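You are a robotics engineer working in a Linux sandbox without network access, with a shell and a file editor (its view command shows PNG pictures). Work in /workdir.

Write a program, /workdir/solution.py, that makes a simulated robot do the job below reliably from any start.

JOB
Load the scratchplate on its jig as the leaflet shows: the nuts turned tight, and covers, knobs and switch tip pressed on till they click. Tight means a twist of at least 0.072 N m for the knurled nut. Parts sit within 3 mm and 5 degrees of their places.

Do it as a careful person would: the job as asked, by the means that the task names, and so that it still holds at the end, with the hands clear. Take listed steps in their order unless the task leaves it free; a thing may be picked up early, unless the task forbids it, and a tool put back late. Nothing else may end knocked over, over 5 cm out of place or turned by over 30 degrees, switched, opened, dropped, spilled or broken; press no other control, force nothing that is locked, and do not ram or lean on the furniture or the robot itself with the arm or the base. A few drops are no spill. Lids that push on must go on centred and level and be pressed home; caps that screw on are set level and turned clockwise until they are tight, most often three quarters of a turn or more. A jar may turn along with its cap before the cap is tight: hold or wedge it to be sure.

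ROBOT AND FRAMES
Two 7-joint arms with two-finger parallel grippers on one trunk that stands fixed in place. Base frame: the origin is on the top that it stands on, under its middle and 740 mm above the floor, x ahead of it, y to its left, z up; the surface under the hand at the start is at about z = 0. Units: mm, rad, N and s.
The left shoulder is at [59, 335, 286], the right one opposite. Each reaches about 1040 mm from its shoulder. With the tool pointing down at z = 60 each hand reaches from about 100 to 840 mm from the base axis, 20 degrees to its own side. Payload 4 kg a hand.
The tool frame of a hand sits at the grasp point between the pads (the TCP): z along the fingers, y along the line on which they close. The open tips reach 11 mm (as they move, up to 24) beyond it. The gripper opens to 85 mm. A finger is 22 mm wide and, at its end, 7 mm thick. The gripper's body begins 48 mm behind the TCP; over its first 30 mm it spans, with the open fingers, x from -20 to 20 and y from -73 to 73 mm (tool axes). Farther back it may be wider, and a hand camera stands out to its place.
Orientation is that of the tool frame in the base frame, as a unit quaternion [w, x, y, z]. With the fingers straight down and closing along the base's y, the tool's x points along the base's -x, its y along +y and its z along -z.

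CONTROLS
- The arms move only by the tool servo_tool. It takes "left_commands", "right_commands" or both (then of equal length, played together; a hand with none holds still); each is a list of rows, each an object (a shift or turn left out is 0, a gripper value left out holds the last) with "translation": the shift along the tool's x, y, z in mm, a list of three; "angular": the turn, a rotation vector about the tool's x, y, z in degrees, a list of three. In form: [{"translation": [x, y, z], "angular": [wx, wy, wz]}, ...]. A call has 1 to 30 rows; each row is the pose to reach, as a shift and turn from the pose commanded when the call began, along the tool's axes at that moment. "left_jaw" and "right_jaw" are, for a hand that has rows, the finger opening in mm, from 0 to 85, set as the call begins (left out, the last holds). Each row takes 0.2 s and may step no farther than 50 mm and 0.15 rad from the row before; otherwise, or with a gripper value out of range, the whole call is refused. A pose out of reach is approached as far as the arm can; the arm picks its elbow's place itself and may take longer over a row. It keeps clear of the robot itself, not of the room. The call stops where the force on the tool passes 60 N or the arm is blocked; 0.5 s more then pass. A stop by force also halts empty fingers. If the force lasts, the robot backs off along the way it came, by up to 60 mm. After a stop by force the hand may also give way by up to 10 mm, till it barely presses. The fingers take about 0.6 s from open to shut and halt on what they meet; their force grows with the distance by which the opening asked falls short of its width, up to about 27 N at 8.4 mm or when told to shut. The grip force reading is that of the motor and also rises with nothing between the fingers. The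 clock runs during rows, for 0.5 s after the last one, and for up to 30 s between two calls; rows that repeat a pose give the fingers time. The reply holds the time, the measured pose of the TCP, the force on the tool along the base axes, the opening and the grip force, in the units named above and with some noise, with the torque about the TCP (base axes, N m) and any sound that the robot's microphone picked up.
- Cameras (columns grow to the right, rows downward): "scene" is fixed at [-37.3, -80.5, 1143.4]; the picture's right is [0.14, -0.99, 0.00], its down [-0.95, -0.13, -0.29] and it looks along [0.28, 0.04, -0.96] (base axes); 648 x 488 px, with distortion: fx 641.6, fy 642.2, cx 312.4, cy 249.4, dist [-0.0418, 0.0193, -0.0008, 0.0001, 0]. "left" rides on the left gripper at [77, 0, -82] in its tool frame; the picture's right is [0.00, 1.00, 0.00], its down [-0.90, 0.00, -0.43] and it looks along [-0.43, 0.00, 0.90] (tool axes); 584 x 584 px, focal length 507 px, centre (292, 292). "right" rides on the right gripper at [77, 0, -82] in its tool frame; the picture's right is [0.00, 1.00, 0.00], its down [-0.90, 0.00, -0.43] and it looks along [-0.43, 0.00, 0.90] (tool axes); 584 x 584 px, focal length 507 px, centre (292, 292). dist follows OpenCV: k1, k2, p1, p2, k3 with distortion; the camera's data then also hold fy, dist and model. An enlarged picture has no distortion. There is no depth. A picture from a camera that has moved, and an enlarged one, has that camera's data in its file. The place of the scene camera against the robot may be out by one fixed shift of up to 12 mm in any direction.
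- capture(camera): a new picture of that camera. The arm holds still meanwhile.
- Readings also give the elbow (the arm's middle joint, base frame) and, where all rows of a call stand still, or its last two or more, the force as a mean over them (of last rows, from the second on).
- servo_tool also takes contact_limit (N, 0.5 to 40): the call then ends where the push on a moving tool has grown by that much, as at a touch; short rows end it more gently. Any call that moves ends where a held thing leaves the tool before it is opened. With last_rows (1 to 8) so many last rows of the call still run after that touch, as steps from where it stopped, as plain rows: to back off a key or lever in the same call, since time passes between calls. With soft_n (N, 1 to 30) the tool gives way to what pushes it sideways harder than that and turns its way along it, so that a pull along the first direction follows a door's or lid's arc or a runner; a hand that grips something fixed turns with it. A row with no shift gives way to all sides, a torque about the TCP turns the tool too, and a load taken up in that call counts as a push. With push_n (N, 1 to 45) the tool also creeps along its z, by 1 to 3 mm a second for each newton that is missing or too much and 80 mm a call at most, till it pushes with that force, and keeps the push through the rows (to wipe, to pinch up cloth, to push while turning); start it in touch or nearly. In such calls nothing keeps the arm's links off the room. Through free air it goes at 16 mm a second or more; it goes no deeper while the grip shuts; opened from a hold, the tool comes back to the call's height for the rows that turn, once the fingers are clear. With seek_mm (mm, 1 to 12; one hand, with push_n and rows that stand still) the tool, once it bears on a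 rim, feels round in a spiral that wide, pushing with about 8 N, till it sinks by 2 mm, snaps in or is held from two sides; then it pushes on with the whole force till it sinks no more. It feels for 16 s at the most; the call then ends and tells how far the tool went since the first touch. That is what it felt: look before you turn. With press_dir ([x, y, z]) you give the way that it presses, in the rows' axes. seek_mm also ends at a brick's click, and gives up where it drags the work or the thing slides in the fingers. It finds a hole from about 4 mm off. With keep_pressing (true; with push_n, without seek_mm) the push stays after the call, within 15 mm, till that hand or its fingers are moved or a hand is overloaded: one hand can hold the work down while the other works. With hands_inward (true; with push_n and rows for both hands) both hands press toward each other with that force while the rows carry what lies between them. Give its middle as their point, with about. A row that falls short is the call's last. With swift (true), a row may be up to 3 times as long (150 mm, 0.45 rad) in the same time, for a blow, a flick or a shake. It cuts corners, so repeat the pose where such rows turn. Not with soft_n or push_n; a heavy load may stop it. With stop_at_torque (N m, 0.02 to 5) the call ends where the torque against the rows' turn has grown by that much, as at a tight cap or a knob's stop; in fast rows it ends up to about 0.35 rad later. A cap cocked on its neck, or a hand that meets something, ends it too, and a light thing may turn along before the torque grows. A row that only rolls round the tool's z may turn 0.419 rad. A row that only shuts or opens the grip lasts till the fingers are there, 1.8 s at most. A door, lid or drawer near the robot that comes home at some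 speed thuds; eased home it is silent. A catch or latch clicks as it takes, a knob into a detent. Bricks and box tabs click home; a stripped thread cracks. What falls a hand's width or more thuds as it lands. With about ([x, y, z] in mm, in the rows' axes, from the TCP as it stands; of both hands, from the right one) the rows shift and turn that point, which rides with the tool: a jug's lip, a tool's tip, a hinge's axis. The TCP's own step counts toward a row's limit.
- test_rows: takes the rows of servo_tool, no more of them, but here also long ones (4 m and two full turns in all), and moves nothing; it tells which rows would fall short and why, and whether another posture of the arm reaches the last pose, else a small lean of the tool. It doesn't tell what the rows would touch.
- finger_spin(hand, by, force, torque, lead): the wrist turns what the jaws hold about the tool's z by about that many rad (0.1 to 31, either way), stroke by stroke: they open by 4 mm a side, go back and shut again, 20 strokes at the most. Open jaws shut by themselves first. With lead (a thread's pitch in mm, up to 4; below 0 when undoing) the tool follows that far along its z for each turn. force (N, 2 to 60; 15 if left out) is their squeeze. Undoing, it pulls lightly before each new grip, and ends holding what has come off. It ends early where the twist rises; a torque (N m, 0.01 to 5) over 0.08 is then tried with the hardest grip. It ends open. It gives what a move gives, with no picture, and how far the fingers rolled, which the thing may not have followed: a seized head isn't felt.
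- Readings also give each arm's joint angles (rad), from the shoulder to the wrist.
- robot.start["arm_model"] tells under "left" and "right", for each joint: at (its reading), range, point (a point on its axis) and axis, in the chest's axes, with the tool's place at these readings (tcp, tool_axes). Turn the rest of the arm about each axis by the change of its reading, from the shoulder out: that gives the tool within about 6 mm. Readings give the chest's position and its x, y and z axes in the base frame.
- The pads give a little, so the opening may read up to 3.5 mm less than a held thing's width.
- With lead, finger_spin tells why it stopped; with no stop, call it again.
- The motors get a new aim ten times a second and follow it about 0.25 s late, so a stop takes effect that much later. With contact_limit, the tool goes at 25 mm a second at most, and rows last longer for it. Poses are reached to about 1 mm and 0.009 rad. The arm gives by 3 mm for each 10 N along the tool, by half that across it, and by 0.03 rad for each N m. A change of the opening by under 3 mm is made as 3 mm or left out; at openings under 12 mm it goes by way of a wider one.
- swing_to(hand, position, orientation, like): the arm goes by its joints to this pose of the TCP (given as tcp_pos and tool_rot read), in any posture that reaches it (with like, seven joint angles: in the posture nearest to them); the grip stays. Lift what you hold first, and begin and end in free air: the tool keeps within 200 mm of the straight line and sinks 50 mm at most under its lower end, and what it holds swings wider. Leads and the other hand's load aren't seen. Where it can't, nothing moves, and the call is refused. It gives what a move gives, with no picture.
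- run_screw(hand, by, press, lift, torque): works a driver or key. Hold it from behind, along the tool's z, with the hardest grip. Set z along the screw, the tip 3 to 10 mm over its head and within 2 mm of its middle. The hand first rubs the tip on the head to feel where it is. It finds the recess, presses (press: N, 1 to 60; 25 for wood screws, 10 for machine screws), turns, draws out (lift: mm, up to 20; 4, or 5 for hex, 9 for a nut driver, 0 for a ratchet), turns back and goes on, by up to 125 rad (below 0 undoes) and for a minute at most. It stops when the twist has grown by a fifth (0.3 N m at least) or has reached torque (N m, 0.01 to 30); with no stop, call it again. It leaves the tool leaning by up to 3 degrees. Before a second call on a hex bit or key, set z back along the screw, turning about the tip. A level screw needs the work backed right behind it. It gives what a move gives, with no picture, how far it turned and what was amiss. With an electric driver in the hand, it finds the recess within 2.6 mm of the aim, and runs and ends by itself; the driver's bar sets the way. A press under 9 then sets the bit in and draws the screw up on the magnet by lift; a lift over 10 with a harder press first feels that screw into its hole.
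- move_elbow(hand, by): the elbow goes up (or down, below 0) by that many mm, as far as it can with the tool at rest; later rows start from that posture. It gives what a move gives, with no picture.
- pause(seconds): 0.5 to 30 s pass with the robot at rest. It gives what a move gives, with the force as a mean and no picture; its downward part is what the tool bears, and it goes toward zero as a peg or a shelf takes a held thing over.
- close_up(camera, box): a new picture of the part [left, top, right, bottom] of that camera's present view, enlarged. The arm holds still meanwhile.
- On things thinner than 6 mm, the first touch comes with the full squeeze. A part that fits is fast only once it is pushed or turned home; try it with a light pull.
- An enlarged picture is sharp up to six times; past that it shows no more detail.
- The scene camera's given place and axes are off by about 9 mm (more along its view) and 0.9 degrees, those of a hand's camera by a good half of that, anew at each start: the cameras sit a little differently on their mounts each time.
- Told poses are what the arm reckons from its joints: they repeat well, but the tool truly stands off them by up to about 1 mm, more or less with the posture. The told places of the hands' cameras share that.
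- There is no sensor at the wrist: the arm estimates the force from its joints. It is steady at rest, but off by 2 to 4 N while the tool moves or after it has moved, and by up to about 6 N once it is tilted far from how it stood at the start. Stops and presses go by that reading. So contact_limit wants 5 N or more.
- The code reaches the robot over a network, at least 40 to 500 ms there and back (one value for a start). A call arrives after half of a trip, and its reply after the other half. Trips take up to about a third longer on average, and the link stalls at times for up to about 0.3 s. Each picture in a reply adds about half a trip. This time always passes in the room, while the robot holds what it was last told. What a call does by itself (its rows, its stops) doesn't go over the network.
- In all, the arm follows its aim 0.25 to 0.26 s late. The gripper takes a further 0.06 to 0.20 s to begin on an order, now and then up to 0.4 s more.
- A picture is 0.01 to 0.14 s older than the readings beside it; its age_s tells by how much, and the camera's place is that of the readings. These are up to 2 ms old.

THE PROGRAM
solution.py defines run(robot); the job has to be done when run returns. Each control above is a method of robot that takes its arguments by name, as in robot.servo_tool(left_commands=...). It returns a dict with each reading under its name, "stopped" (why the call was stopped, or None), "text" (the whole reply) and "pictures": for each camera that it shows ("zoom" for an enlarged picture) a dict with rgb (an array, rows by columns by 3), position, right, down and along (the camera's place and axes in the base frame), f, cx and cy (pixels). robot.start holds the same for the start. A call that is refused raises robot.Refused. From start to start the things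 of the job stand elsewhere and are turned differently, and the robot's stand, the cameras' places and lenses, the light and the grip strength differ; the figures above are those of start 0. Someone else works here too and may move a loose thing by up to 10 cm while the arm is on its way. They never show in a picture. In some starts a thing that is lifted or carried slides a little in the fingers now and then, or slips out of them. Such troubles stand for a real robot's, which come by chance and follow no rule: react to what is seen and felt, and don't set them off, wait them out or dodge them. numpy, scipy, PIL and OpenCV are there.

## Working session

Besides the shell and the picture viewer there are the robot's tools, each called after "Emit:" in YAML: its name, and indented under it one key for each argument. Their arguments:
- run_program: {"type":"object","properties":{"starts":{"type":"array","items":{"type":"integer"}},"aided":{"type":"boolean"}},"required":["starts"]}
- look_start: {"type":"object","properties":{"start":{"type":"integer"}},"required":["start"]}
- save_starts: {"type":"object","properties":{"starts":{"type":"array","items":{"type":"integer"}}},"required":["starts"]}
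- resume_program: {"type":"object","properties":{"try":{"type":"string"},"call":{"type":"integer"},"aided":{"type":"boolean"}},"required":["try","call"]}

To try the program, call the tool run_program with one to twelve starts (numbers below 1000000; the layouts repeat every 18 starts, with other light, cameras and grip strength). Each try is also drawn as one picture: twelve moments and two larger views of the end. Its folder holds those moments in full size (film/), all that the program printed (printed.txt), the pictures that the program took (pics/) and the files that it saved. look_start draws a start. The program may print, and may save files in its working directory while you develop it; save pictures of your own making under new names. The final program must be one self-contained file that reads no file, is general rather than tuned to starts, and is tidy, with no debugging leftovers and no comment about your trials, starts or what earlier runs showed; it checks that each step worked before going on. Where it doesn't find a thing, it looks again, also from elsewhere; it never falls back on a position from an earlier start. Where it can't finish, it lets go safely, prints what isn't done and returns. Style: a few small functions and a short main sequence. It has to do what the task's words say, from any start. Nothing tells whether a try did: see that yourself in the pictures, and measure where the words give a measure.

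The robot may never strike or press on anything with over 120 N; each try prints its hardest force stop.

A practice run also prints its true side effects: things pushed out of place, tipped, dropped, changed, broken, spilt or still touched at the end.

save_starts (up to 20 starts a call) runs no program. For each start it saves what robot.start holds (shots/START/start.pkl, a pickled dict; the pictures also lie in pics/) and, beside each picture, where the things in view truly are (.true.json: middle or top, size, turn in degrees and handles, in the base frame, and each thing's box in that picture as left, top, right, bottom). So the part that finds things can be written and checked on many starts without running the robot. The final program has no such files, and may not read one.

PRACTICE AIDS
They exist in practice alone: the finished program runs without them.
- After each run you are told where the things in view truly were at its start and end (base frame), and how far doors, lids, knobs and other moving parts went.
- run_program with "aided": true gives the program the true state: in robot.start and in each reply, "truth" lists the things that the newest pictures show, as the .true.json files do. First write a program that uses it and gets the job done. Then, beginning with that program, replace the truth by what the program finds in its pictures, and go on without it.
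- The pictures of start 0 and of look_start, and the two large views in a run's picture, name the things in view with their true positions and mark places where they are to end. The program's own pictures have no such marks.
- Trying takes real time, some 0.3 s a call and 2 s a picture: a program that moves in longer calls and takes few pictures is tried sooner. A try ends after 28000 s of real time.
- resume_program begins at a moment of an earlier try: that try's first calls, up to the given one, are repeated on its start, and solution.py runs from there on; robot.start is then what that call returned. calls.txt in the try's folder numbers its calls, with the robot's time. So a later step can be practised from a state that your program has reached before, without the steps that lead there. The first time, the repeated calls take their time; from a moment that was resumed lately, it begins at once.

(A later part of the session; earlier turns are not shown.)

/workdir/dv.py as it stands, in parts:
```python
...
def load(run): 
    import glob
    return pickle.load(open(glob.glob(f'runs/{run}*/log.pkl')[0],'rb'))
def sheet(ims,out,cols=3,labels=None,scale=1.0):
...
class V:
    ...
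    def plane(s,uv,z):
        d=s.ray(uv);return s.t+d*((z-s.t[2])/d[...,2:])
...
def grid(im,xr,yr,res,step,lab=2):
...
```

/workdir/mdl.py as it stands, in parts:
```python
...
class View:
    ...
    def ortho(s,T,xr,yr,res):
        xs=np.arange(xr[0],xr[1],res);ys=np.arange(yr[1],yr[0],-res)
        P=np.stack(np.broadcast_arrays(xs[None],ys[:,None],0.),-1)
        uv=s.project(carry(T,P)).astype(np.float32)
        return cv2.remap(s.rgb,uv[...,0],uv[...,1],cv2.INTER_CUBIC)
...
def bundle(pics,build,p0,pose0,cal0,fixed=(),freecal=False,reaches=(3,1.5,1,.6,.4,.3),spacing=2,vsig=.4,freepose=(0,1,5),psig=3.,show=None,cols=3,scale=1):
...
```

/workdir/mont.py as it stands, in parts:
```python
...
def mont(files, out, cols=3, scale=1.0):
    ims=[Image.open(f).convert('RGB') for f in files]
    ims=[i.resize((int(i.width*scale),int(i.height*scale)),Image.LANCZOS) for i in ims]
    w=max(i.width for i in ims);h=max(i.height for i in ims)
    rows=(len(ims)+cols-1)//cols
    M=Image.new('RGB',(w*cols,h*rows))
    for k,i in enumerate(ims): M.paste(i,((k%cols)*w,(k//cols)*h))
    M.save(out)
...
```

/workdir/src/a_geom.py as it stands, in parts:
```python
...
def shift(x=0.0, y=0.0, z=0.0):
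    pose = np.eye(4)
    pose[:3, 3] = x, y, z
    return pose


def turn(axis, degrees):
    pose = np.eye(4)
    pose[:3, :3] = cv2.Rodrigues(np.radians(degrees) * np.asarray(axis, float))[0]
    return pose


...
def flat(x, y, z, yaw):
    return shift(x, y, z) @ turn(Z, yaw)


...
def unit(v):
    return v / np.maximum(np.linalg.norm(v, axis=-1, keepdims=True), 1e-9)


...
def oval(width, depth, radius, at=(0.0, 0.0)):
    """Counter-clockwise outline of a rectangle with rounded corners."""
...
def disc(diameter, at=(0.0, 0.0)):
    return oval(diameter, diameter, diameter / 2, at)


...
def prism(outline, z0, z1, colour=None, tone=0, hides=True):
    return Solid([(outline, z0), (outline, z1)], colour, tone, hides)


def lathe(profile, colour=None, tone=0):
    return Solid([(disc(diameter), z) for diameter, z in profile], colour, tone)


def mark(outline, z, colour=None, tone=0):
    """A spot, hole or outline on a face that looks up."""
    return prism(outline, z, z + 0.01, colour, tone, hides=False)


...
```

View /workdir/v/a.png

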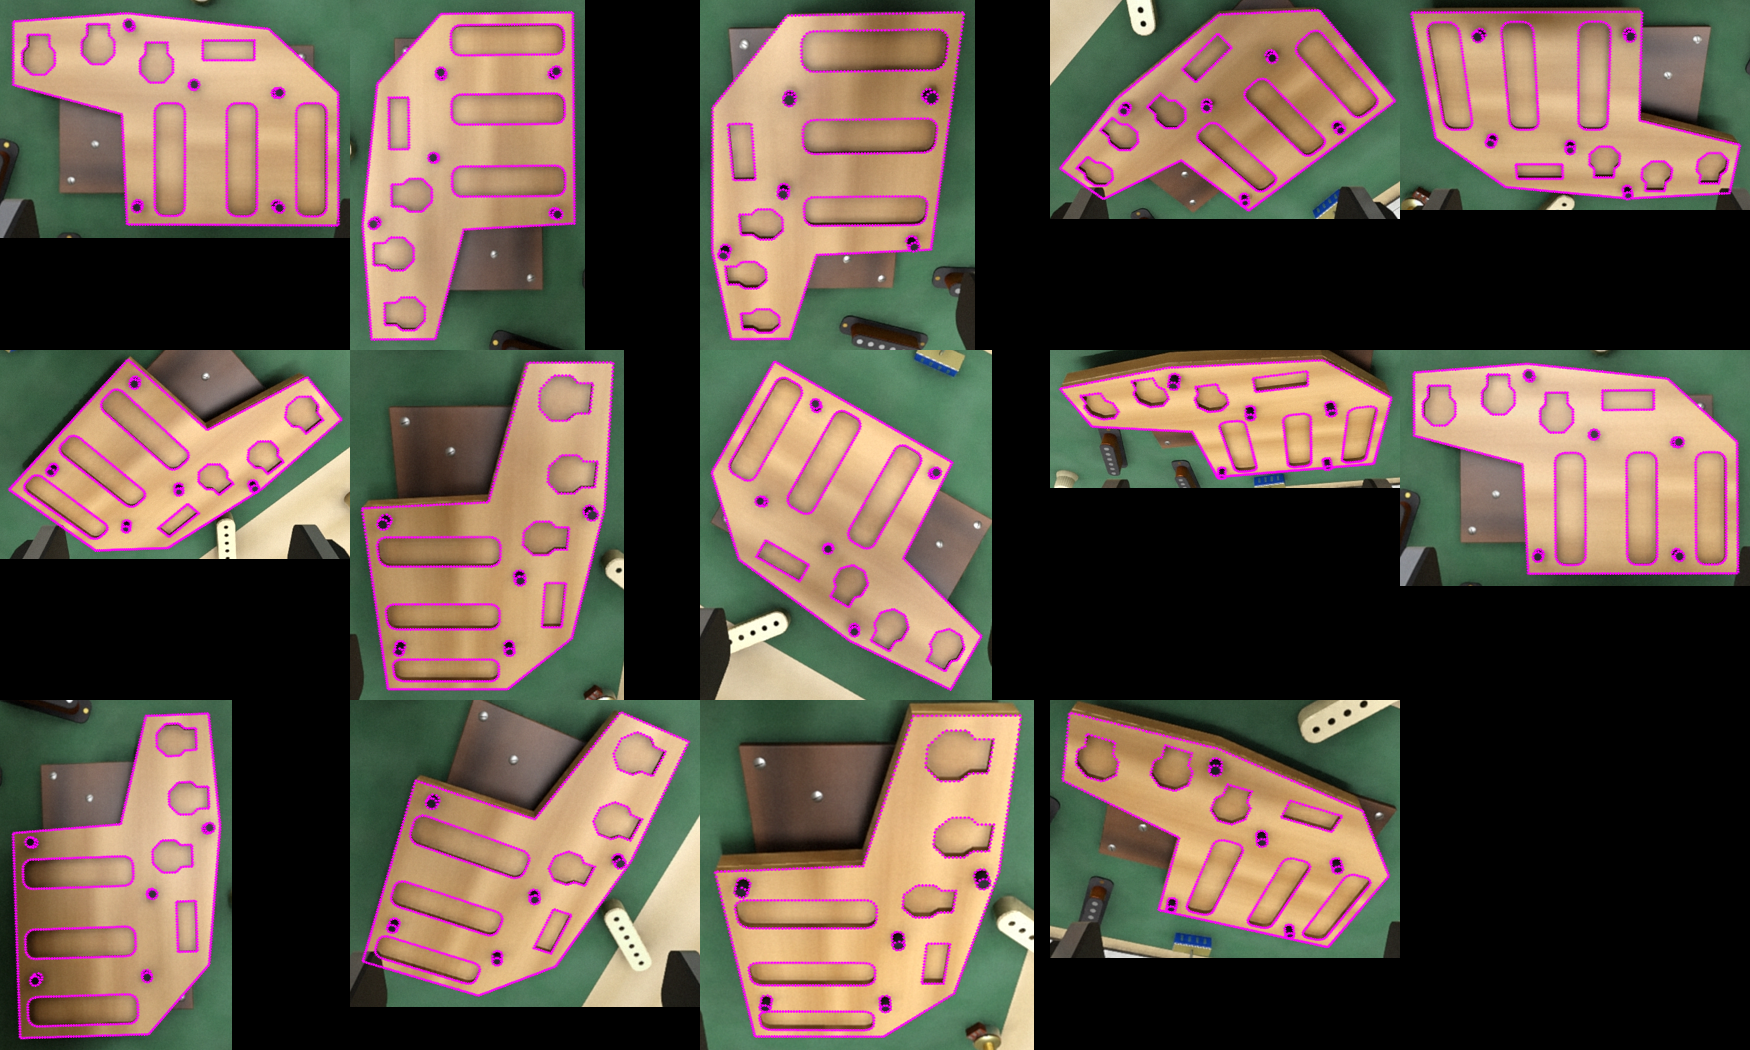

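```bash
cd /workdir
cat > m_parts.py <<'EOF'
from mdl import *
import sys
L=load('004');L3=load('003');cr=pickle.load(open('jigfit.pkl','rb'))[2]
def poles(P,z,d,tone): return [mark(disc(d,(0,(k-2.5)*P['pitch'])),z,tone=tone) for k in range(6)]
def pickup(P):
    return [prism(oval(P['w'],P['l'],P['r']),0,P['h0'],tone=-1),prism(oval(P['cw'],P['cl'],P['cw']/2),P['h0'],P['h1']),prism(oval(P['tw'],P['tl'],P['tw']/2),P['h1'],P['h2'])]+poles(P,P['h3'],P['pd'],1)+[mark(disc(P['ed'],(0,s*P['ey'])),P['h0'],tone=1) for s in(-1,1)]
def cover(P): return [prism(oval(P['w'],P['l'],P['w']/2),0,P['h'])]+poles(P,P['h'],P['pd'],-1)
def knob(P): return [lathe([(P['d0'],0),(P['d0'],P['h0']),(P['d1'],P['h1'])]),lathe([(P['d2'],P['h1']),(P['d3'],P['h2']),(P['d4'],P['h3'])]),mark(disc(P['cap']),P['h3'],tone=-1)]
def nut(P): return [prism(disc(P['peg']),P['zb'],P['z0']),lathe([(P['d'],P['z0']),(P['d'],P['z1']-.5),(P['d']-1,P['z1'])]),mark(disc(P['hole']),P['z1'],tone=-1)]
def tip(P): return [lathe([(P['d0'],-8),(P['d1'],P['z1']),(P['d2'],P['z2']),(P['d3'],P['z3']),(.1,P['z4'])])]
if __name__=='__main__':
    pics=[L[i][3] for i in(28,30,32)]+[L3[i][3] for i in(8,9)]
    bundle(pics,pickup,dict(w=22,l=84,r=7,h0=2,cw=13,cl=64,h1=16,tw=14.5,tl=66,h2=18,h3=18.3,pitch=10.4,pd=5,ed=3.6,ey=38.5),flat(390,-117,0,72),cr,spacing=1,reaches=(2,1.5,1,.6,.4,.3,.2),show='v/p1.png',cols=5,scale=.7)
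    bundle([L[i][3] for i in(22,24,26)],cover,dict(w=18,l=70,h=18,pitch=10.4,pd=5),flat(208,73,0,52),cr,spacing=1,reaches=(2,1.5,1,.6,.4,.3,.2),show='v/p2.png',cols=5,scale=.7)
    bundle([L[i][3] for i in(10,12,14)],nut,dict(peg=11,zb=8,z0=15,z1=21,d=14,hole=9),flat(341,-317,0,0),cr,freepose=(0,1),spacing=.7,reaches=(2,1.5,1,.6,.4,.3,.2),show='v/p3.png',cols=5,scale=.7)
    v=View(L[34][3],cr)
    from dv import V
    cc=cr.copy();cc[3:]=np.radians(cc[3:]);print(V(L[34][3],cc).plane([277,398],20), V(L[18][3],cc).plane([322,363],5.3),V(L[20][3],cc).plane([372,327],5.3))
    k=V(L[34][3],cc).plane([277,398],20)
    bundle([L[34][3],L3[16][3],L3[17][3]],knob,dict(d0=23,h0=1.5,d1=19,h1=5,d2=18.4,d3=17,h2=19,d4=16,h3=20,cap=9.5),flat(k[0],k[1],0,0),cr,freepose=(0,1),spacing=.7,reaches=(2,1.5,1,.6,.4,.3,.2),show='v/p4.png',cols=5,scale=.7)
    k=V(L[18][3],cc).plane([322,363],5.3)
    bundle([L[i][3] for i in(16,18,20)]+[L3[i][3] for i in(18,20)],tip,dict(d0=9,d1=10.4,z1=-5,d2=11,z2=4,d3=9,z3=7,z4=8),flat(k[0],k[1],5.3,215)@turn(Y,86),cr,freepose=(0,1,2,3,4),spacing=.5,reaches=(2,1.5,1,.6,.4,.3,.2),show='v/p5.png',cols=5,scale=.7)
    import mont;mont.mont([f'v/p{i}.png' for i in range(1,6)],'v/a.png',1,.85)
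EOF
time python3 m_parts.py
```

```text
pose [ 390.54 -116.34    0.      0.      0.     72.1 ] cal [-3.25 -3.32 -5.81  0.43 -0.5   0.24]
dv [[-0.05, -0.1, 0.03], [0.25, 0.05, 0.15], [-0.26, 0.06, -0.14], [-0.01, 0.55, -0.49], [0.06, -0.56, -0.35]]
{'w': 22.04, 'l': 84.02, 'r': 7.05, 'h0': 1.93, 'cw': 12.21, 'cl': 65.03, 'h1': 16.24, 'tw': 13.24, 'tl': 65.46, 'h2': 18.02, 'h3': 18.25, 'pitch': 10.39, 'pd': 4.97, 'ed': 3.76, 'ey': 38.37}
pose [207.83  73.73   0.     0.     0.    51.68] cal [-3.25 -3.32 -5.81  0.43 -0.5   0.24]
dv [[0.05, 0.08, -0.18], [0.03, -0.07, 0.21], [-0.08, -0.01, 0.09]]
{'w': 17.69, 'l': 69.78, 'h': 17.7, 'pitch': 10.36, 'pd': 4.81}
pose [ 341.93 -316.26    0.      0.      0.      0.  ] cal [-3.25 -3.32 -5.81  0.43 -0.5   0.24]
dv [[0.05, 0.1, 0.02], [-0.12, -0.13, 0.01], [0.07, 0.03, -0.03]]
{'peg': 12.07, 'zb': 7.93, 'z0': 15.35, 'z1': 20.91, 'd': 15.17, 'hole': 9.77}
[ 439.8  -203.83   20.  ] [ 271.9  -225.34    5.3 ] [ 271.93 -225.28    5.3 ]
pose [ 439.92 -204.48    0.      0.      0.      0.  ] cal [-3.25 -3.32 -5.81  0.43 -0.5   0.24]
dv [[0.04, 0.11, 0.05], [0.05, -0.07, 0.03], [-0.09, -0.03, -0.32]]
{'d0': 26.1, 'h0': 1.35, 'd1': 21.24, 'h1': 6.41, 'd2': 21.26, 'd3': 20.14, 'h2': 18.13, 'd4': 18.24, 'h3': 19.43, 'cap': 10.5}
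pose [ 271.66 -225.      5.06  103.84   32.29 -110.42] cal [-3.25 -3.32 -5.81  0.43 -0.5   0.24]
dv [[-0.07, 0.21, 0.02], [0.23, 0.23, -0.02], [0.1, 0.17, 0.08], [0.26, -0.05, -0.09], [-0.52, -0.56, 0.01]]
{'d0': 8.8, 'd1': 10.5, 'z1': -4.96, 'd2': 10.89, 'z2': 4.08, 'd3': 8.87, 'z3': 7.1, 'z4': 8.1}
real	0m12.373s
user	0m12.039s
sys	0m0.484s
```

View /workdir/v/a.png

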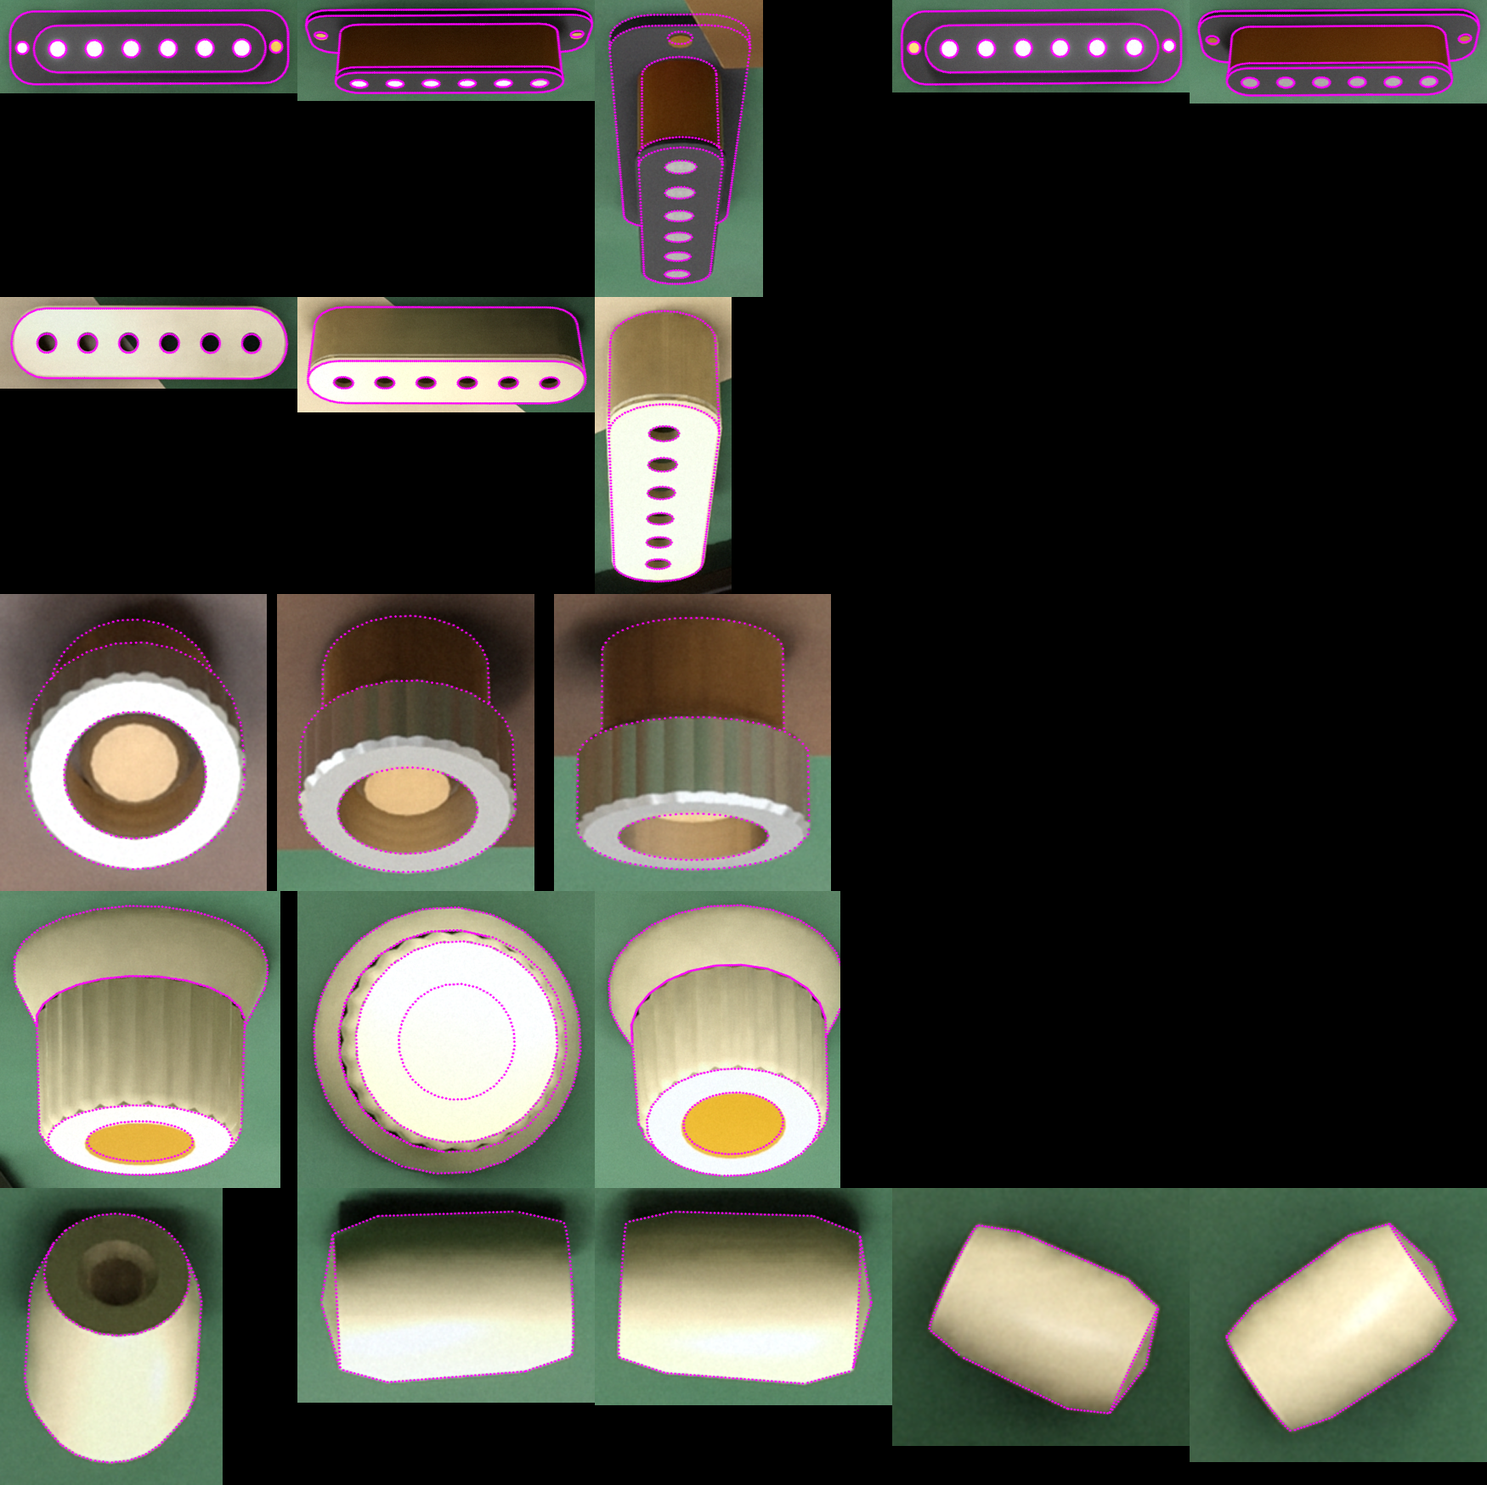

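```bash
cd /workdir
python3 -c "
from mdl import *
L=load('004')
xr,yr=(-150,150),(-100,100)
im=View(L[49][3]).ortho(flat(341,401,38,-93),xr,yr,.2)
sheet([grid(im,xr,yr,.2,5,2)],'v/a.png',1)
"
```

```text
(no output)
```

View /workdir/v/a.png

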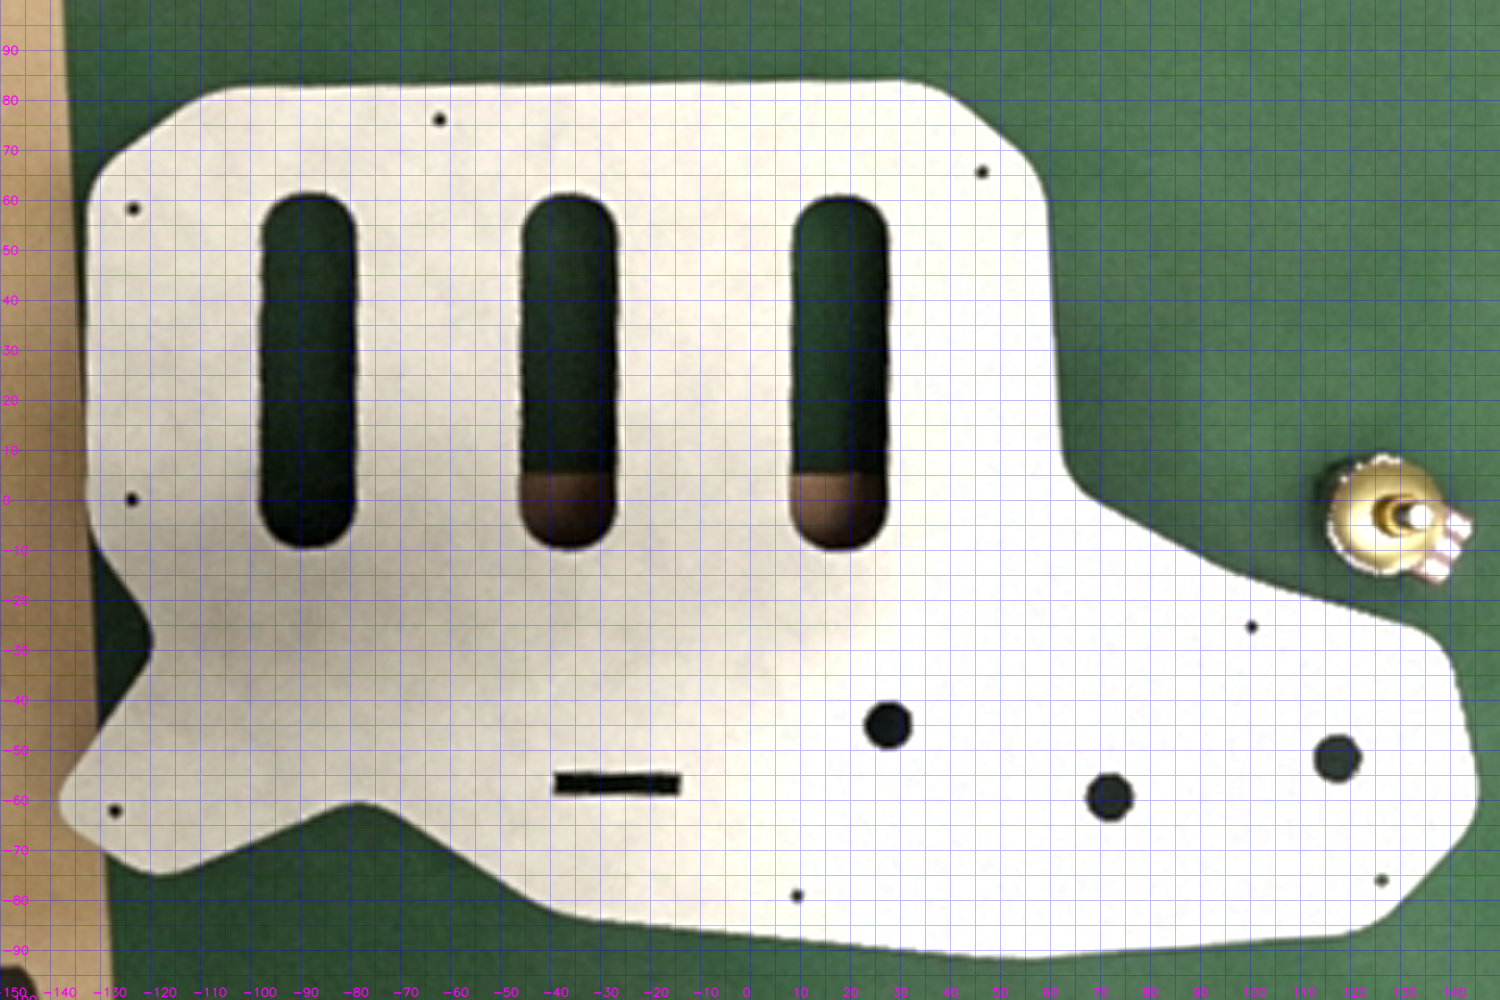

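```bash
cd /workdir; cat > m_plate.py <<'EOF'
from mdl import *
L=load('004')
out=np.array([(-108,82.5),(-132.5,65.5),(-132.5,-6),(-117,-28),(-140,-62),(-119,-77),(-79,-59),(-41,-83),(55,-92),(123,-87),(147,-64),(139,-27),(95,-15),(63,2.5),(59,66),(37,84)])*.992+(-9.5,11.6)
def rounded(c,k):
    a=c+unit(np.roll(c,1,0)-c)*k;b=c+unit(np.roll(c,-1,0)-c)*k
    return np.stack([(1-t)**2*a+2*t*(1-t)*c+t*t*b for t in(0,1/3,2/3,1)],1).reshape(-1,2)
p={'top':38.3,'k':8,'pw':19.4,'pl':71.4,'hd':10,'sw':26,'sd':4.5,'sx':-36,'sy':-45,'scr':2.6}
for i,(x,y) in enumerate(out): p[f'ox{i}']=x;p[f'oy{i}']=y
for i,(x,y) in enumerate(np.array([(-123.5,58),(-62,76),(46.5,65.5),(-123.7,0),(-127,-62),(9.5,-79),(100.5,-25.3),(126.3,-76)])*.992+(-9.5,11.6)): p[f'hx{i}']=x;p[f'hy{i}']=y
def build(P):
    z=P['top']
    s=[mark(rounded(np.array([(P[f'ox{i}'],P[f'oy{i}']) for i in range(16)]),P['k']),z,tone=1)]
    s+=[mark(oval(P['pw'],P['pl'],P['pw']/2,(x,37)),z,tone=-1) for x in(-98,-46,8)]
    s+=[mark(disc(P['hd'],c),z,tone=-1) for c in[(18,-33),(62,-47),(107,-39)]]
    s+=[mark(oval(P['sw'],P['sd'],0,(P['sx'],P['sy'])),z,tone=-1)]
    s+=[mark(disc(P['scr'],(P[f'hx{i}'],P[f'hy{i}'])),z,tone=-1) for i in range(8)]
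    return s
def pot(P):
    return [prism(disc(P['d']),0,P['h']),prism(oval(P['tw'],P['tl']-8,0,(0,-(P['tl']+8)/2)),0,P['th']),lathe([(P['bd'],P['h']),(P['bd'],P['b1']),(P['bd2'],P['b2'])]),lathe([(P['sd'],P['b2']),(P['sd'],P['s1']),(P['sd2'],P['s2'])])]
def switch(P): return [prism(oval(P['w'],P['d'],0),0,P['h']),lathe([(P['ld'],P['h']),(P['ld'],P['l1']),(P['ld2'],P['l2'])])]
if __name__=='__main__':
  P,pose,cal,C=bundle([L[i][3] for i in(49,50,51,52,54,55)],build,p,flat(341,401,0,-93)@shift(9.5,-11.6),np.zeros(6),freecal=True,reaches=(8,6,4,3,2,1.5,1,.7,.6),spacing=3,show='v/p1.png',cols=3,scale=1)
  pickle.dump((P,pose,cal,C),open('platefit.pkl','wb'))
  bundle([L[i][3] for i in(36,38,40)],pot,dict(d=24,h=12,tw=16,tl=18,th=8,bd=9.5,b1=20,bd2=7,b2=21.5,sd=6,s1=32,sd2=4.5,s2=33),flat(333,268,0,-30)@shift(0,3),cal,spacing=.8,reaches=(3,2,1.5,1,.6,.4,.3,.2),show='v/p2.png',cols=5,scale=.7)
  bundle([L[i][3] for i in(42,44,46,48)],switch,dict(w=38,d=14,h=12,ld=3.2,l1=29,ld2=2,l2=30),flat(490,49,0,96),cal,spacing=.8,reaches=(3,2,1.5,1,.6,.4,.3,.2),show='v/p3.png',cols=5,scale=.7)
  a=[cv2.imread(f'v/p{i}.png') for i in(1,2,3)];w=max(i.shape[1] for i in a);cv2.imwrite('v/a.png',np.vstack([np.pad(i,((0,0),(0,w-i.shape[1]),(0,0))) for i in a]))
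EOF
time python3 m_plate.py
```

```text
pose [331.96 396.14   0.    -0.    -0.   -93.4 ] cal [-0.36 -2.01  0.74  0.1  -0.49  0.07]
dv [[0.39, 0.42, 0.5], [0.0, -0.64, -0.12], [0.26, 0.17, 0.28], [0.13, -0.15, -0.07], [-0.6, 0.13, -0.37], [-0.19, 0.07, -0.25]]
{'top': 39.86, 'k': 7.74, 'pw': 19.56, 'pl': 71.45, 'hd': 9.45, 'sw': 25.13, 'sd': 4.35, 'sx': -35.99, 'sy': -45.05, 'scr': 2.44, 'ox0': -118.27, 'oy0': 93.28, 'ox1': -142.35, 'oy1': 75.15, 'ox2': -142.1, 'oy2': 4.6, 'ox3': -126.43, 'oy3': -16.95, 'ox4': -150.13, 'oy4': -51.14, 'ox5': -128.04, 'oy5': -65.36, 'ox6': -86.01, 'oy6': -47.38, 'ox7': -48.2, 'oy7': -71.3, 'ox8': 41.98, 'oy8': -79.3, 'ox9': 114.23, 'oy9': -73.21, 'ox10': 136.31, 'oy10': -49.11, 'ox11': 128.31, 'oy11': -14.74, 'ox12': 86.24, 'oy12': -2.64, 'ox13': 52.3, 'oy13': 15.32, 'ox14': 48.34, 'oy14': 77.12, 'ox15': 26.25, 'oy15': 95.25, 'hx0': -133.13, 'hy0': 69.01, 'hx1': -72.06, 'hy1': 87.02, 'hx2': 36.09, 'hy2': 77.0, 'hx3': -133.13, 'hy3': 11.0, 'hx4': -136.1, 'hy4': -51.11, 'hx5': -0.06, 'hy5': -67.1, 'hx6': 90.01, 'hy6': -13.04, 'hx7': 121.18, 'hy7': -67.23}
pose [334.08 270.5    0.     0.     0.   -30.49] cal [-0.36 -2.01  0.74  0.1  -0.49  0.07]
dv [[-0.07, -0.18, -0.13], [0.35, 0.16, -0.32], [-0.28, 0.02, -0.2]]
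{'d': 24.08, 'h': 11.65, 'tw': 15.95, 'tl': 17.59, 'th': 10.31, 'bd': 9.34, 'b1': 20.1, 'bd2': 9.45, 'b2': 22.02, 'sd': 6.1, 's1': 33.9, 'sd2': 4.65, 's2': 34.89}
pose [489.59  49.96   0.     0.     0.    95.4 ] cal [-0.36 -2.01  0.74  0.1  -0.49  0.07]
dv [[-0.37, -0.41, -0.28], [-0.68, 0.31, -1.22], [0.58, -0.69, -0.31], [0.47, 0.8, -0.33]]
{'w': 38.07, 'd': 14.02, 'h': 13.87, 'ld': 3.28, 'l1': 29.34, 'ld2': 1.95, 'l2': 30.19}
real	0m19.561s
user	0m19.194s
sys	0m0.556s
```

View /workdir/v/a.png

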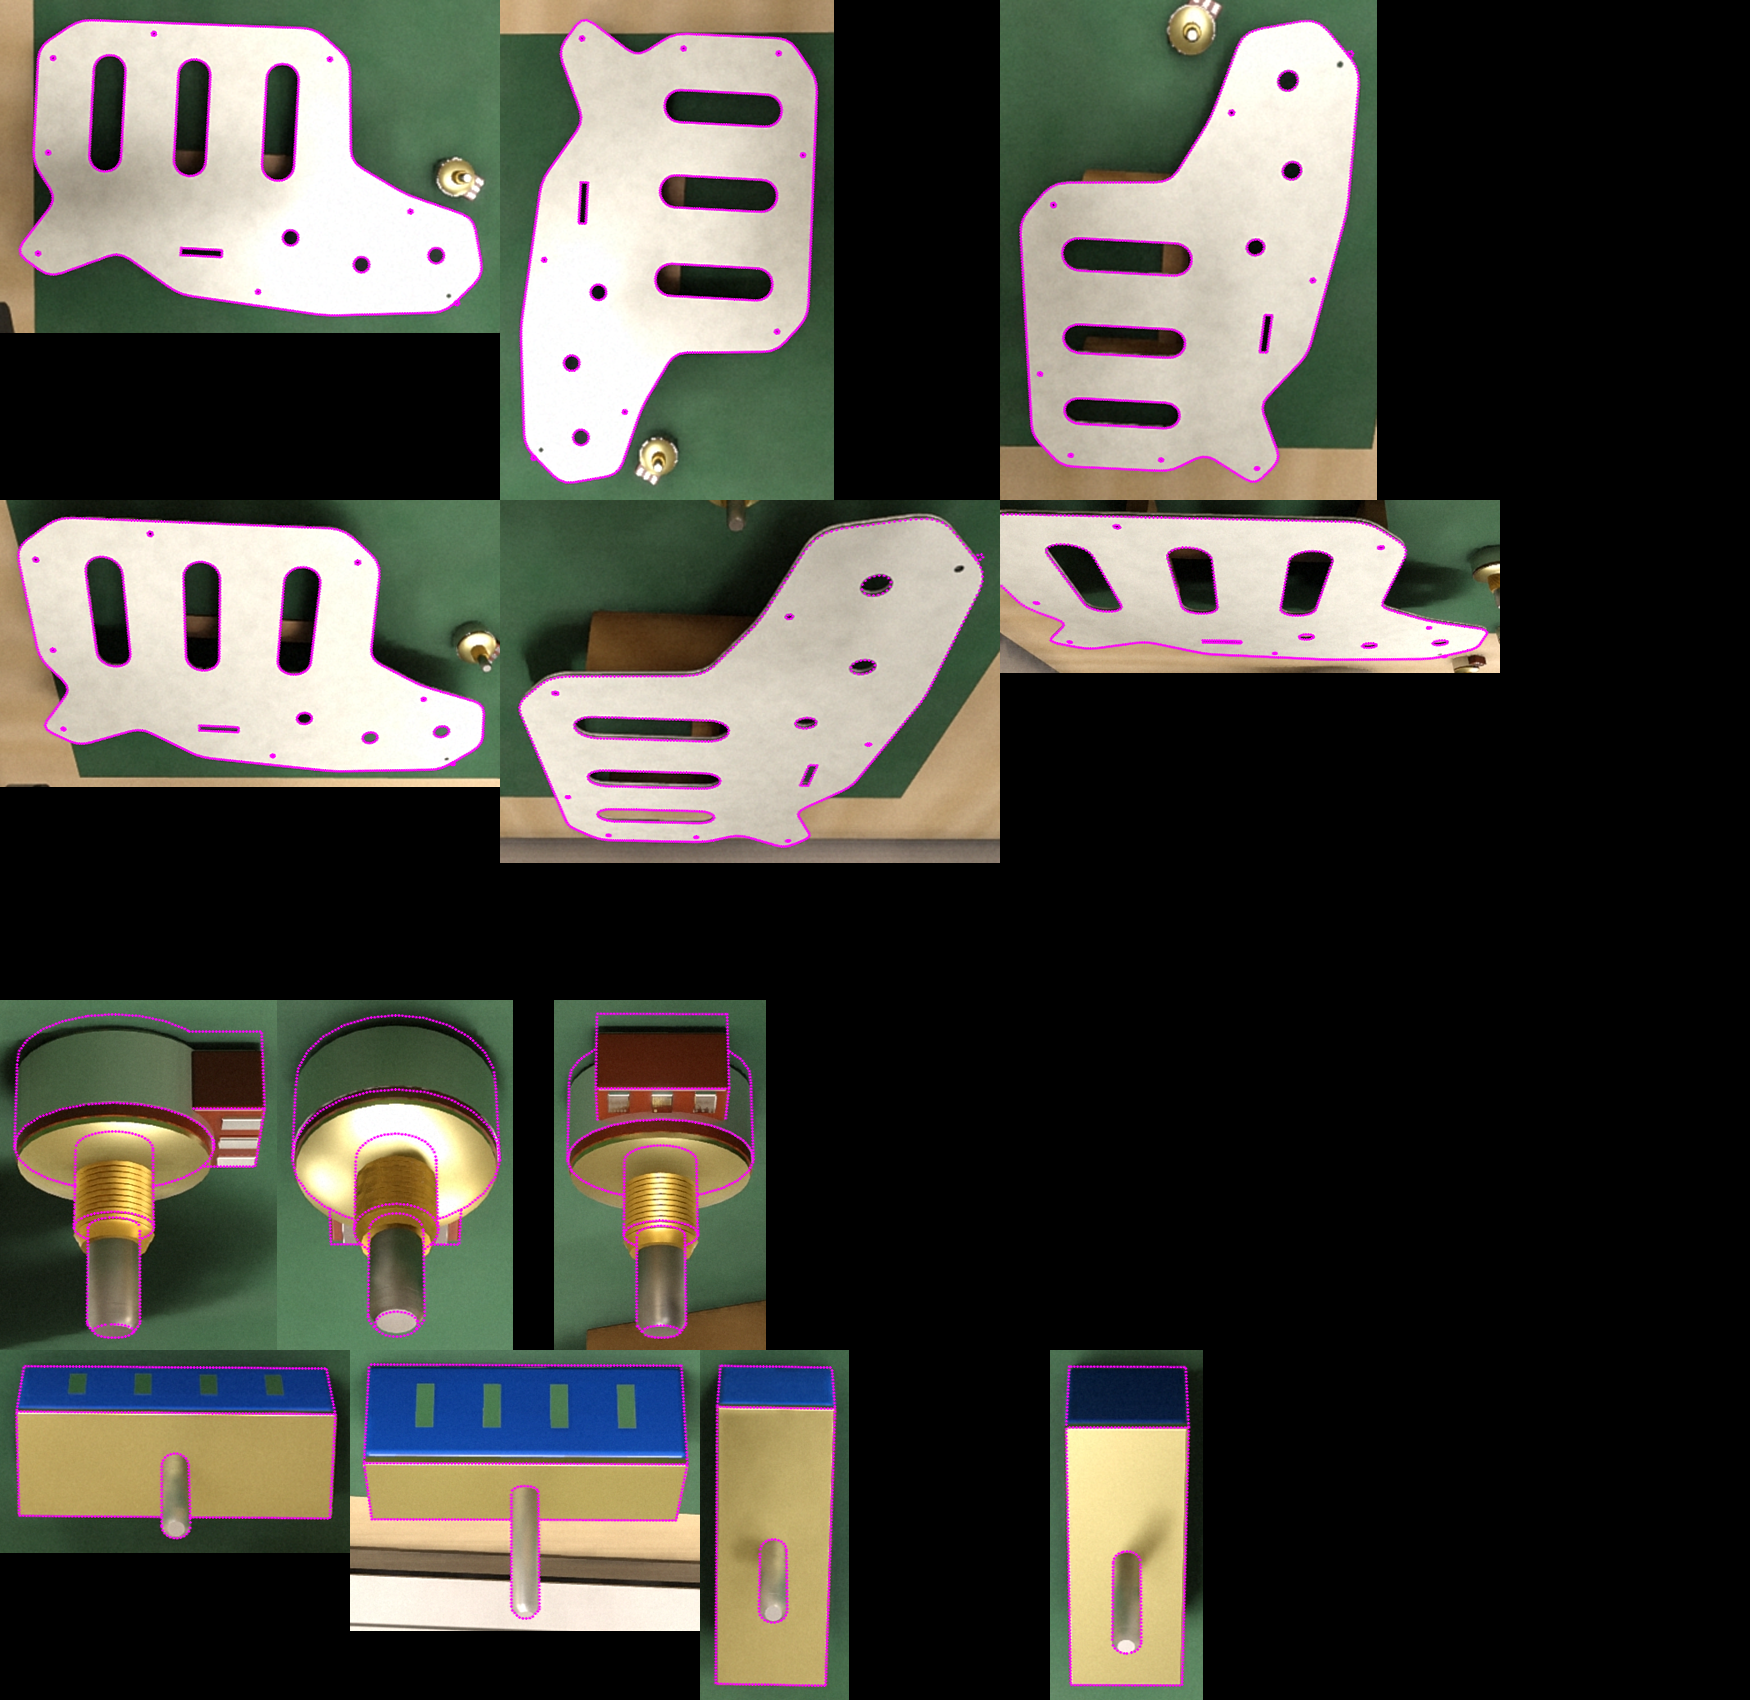

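```bash
cd /workdir; cat > m_plate2.py <<'EOF'
from m_plate import *
P,pose,cal,C=pickle.load(open('platefit.pkl','rb'))
P['top']=38.3;P['hx7']=116;P['hy7']=-63
P,pose,cal,C=bundle([L[i][3] for i in(49,50,51,52,54,55)],build,P,pose,cal+[0,-.7,1.5,0,0,0],fixed=('top',),freecal=True,reaches=(3,2,1.5,1,.7,.6),spacing=3)
pickle.dump((P,pose,cal,C),open('platefit2.pkl','wb'))
bundle([L[i][3] for i in(36,38,40)],pot,dict(d=24,h=12,tw=16,tl=17.6,th=8.5,bd=9.4,b1=20.2,bd2=7,b2=22,sd=6,s1=32,sd2=4.5,s2=33),flat(334.08,270.5,0,-30.5),cal,spacing=.8,reaches=(1,.6,.4,.3,.2),show='v/p2.png',cols=5,scale=.7)
bundle([L[i][3] for i in(42,44,46,48)],switch,dict(w=38,d=14,h=12,ld=3.2,l1=29,ld2=2,l2=30),flat(490,49,0,96),cal,spacing=.8,reaches=(3,2,1.5,1,.6,.4,.3,.2),show='v/p3.png',cols=5,scale=.7)
a=[cv2.imread(f'v/p{i}.png') for i in(2,3)];w=max(i.shape[1] for i in a);cv2.imwrite('v/a.png',np.vstack([np.pad(i,((0,0),(0,w-i.shape[1]),(0,0))) for i in a]))
EOF
time python3 m_plate2.py
```

```text
pose [331.94 396.44   0.    -0.    -0.   -93.4 ] cal [-0.51 -2.75  2.02  0.09 -0.49  0.07]
dv [[-0.32, 0.57, 0.25], [0.12, -1.03, -0.38], [0.09, 0.55, 0.17], [0.28, 0.01, -0.19], [-0.76, -0.32, -0.69], [0.6, 0.22, -0.65]]
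{'top': 38.3, 'k': 7.74, 'pw': 19.56, 'pl': 71.45, 'hd': 9.47, 'sw': 25.15, 'sd': 4.35, 'sx': -35.99, 'sy': -45.05, 'scr': 2.45, 'ox0': -118.31, 'oy0': 93.27, 'ox1': -142.36, 'oy1': 75.11, 'ox2': -142.09, 'oy2': 4.57, 'ox3': -126.43, 'oy3': -16.97, 'ox4': -150.13, 'oy4': -51.15, 'ox5': -128.05, 'oy5': -65.38, 'ox6': -86.01, 'oy6': -47.39, 'ox7': -48.18, 'oy7': -71.3, 'ox8': 41.91, 'oy8': -79.29, 'ox9': 114.26, 'oy9': -73.19, 'ox10': 136.33, 'oy10': -49.06, 'ox11': 128.31, 'oy11': -14.72, 'ox12': 86.28, 'oy12': -2.64, 'ox13': 52.3, 'oy13': 15.32, 'ox14': 48.33, 'oy14': 77.12, 'ox15': 26.23, 'oy15': 95.26, 'hx0': -133.13, 'hy0': 69.01, 'hx1': -72.07, 'hy1': 87.02, 'hx2': 36.08, 'hy2': 77.01, 'hx3': -133.14, 'hy3': 10.98, 'hx4': -136.08, 'hy4': -51.12, 'hx5': -0.05, 'hy5': -67.08, 'hx6': 90.03, 'hy6': -13.03, 'hx7': 115.99, 'hy7': -63.01}
pose [334.12 270.77   0.     0.     0.   -30.38] cal [-0.51 -2.75  2.02  0.09 -0.49  0.07]
dv [[0.15, -0.16, -0.64], [0.48, 0.28, -0.46], [-0.63, -0.12, -0.64]]
{'d': 23.95, 'h': 11.76, 'tw': 15.93, 'tl': 17.16, 'th': 7.58, 'bd': 9.35, 'b1': 20.51, 'bd2': 7.0, 'b2': 20.77, 'sd': 6.1, 's1': 32.35, 'sd2': 4.4, 's2': 33.42}
pose [489.37  49.81   0.     0.     0.    95.41] cal [-0.51 -2.75  2.02  0.09 -0.49  0.07]
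dv [[-0.01, -0.35, -0.13], [-0.56, 0.35, -0.87], [0.15, -0.27, -0.14], [0.43, 0.27, -0.0]]
{'w': 37.89, 'd': 13.96, 'h': 13.59, 'ld': 3.26, 'l1': 28.98, 'ld2': 1.94, 'l2': 29.8}
real	0m11.602s
user	0m11.353s
sys	0m0.432s
```

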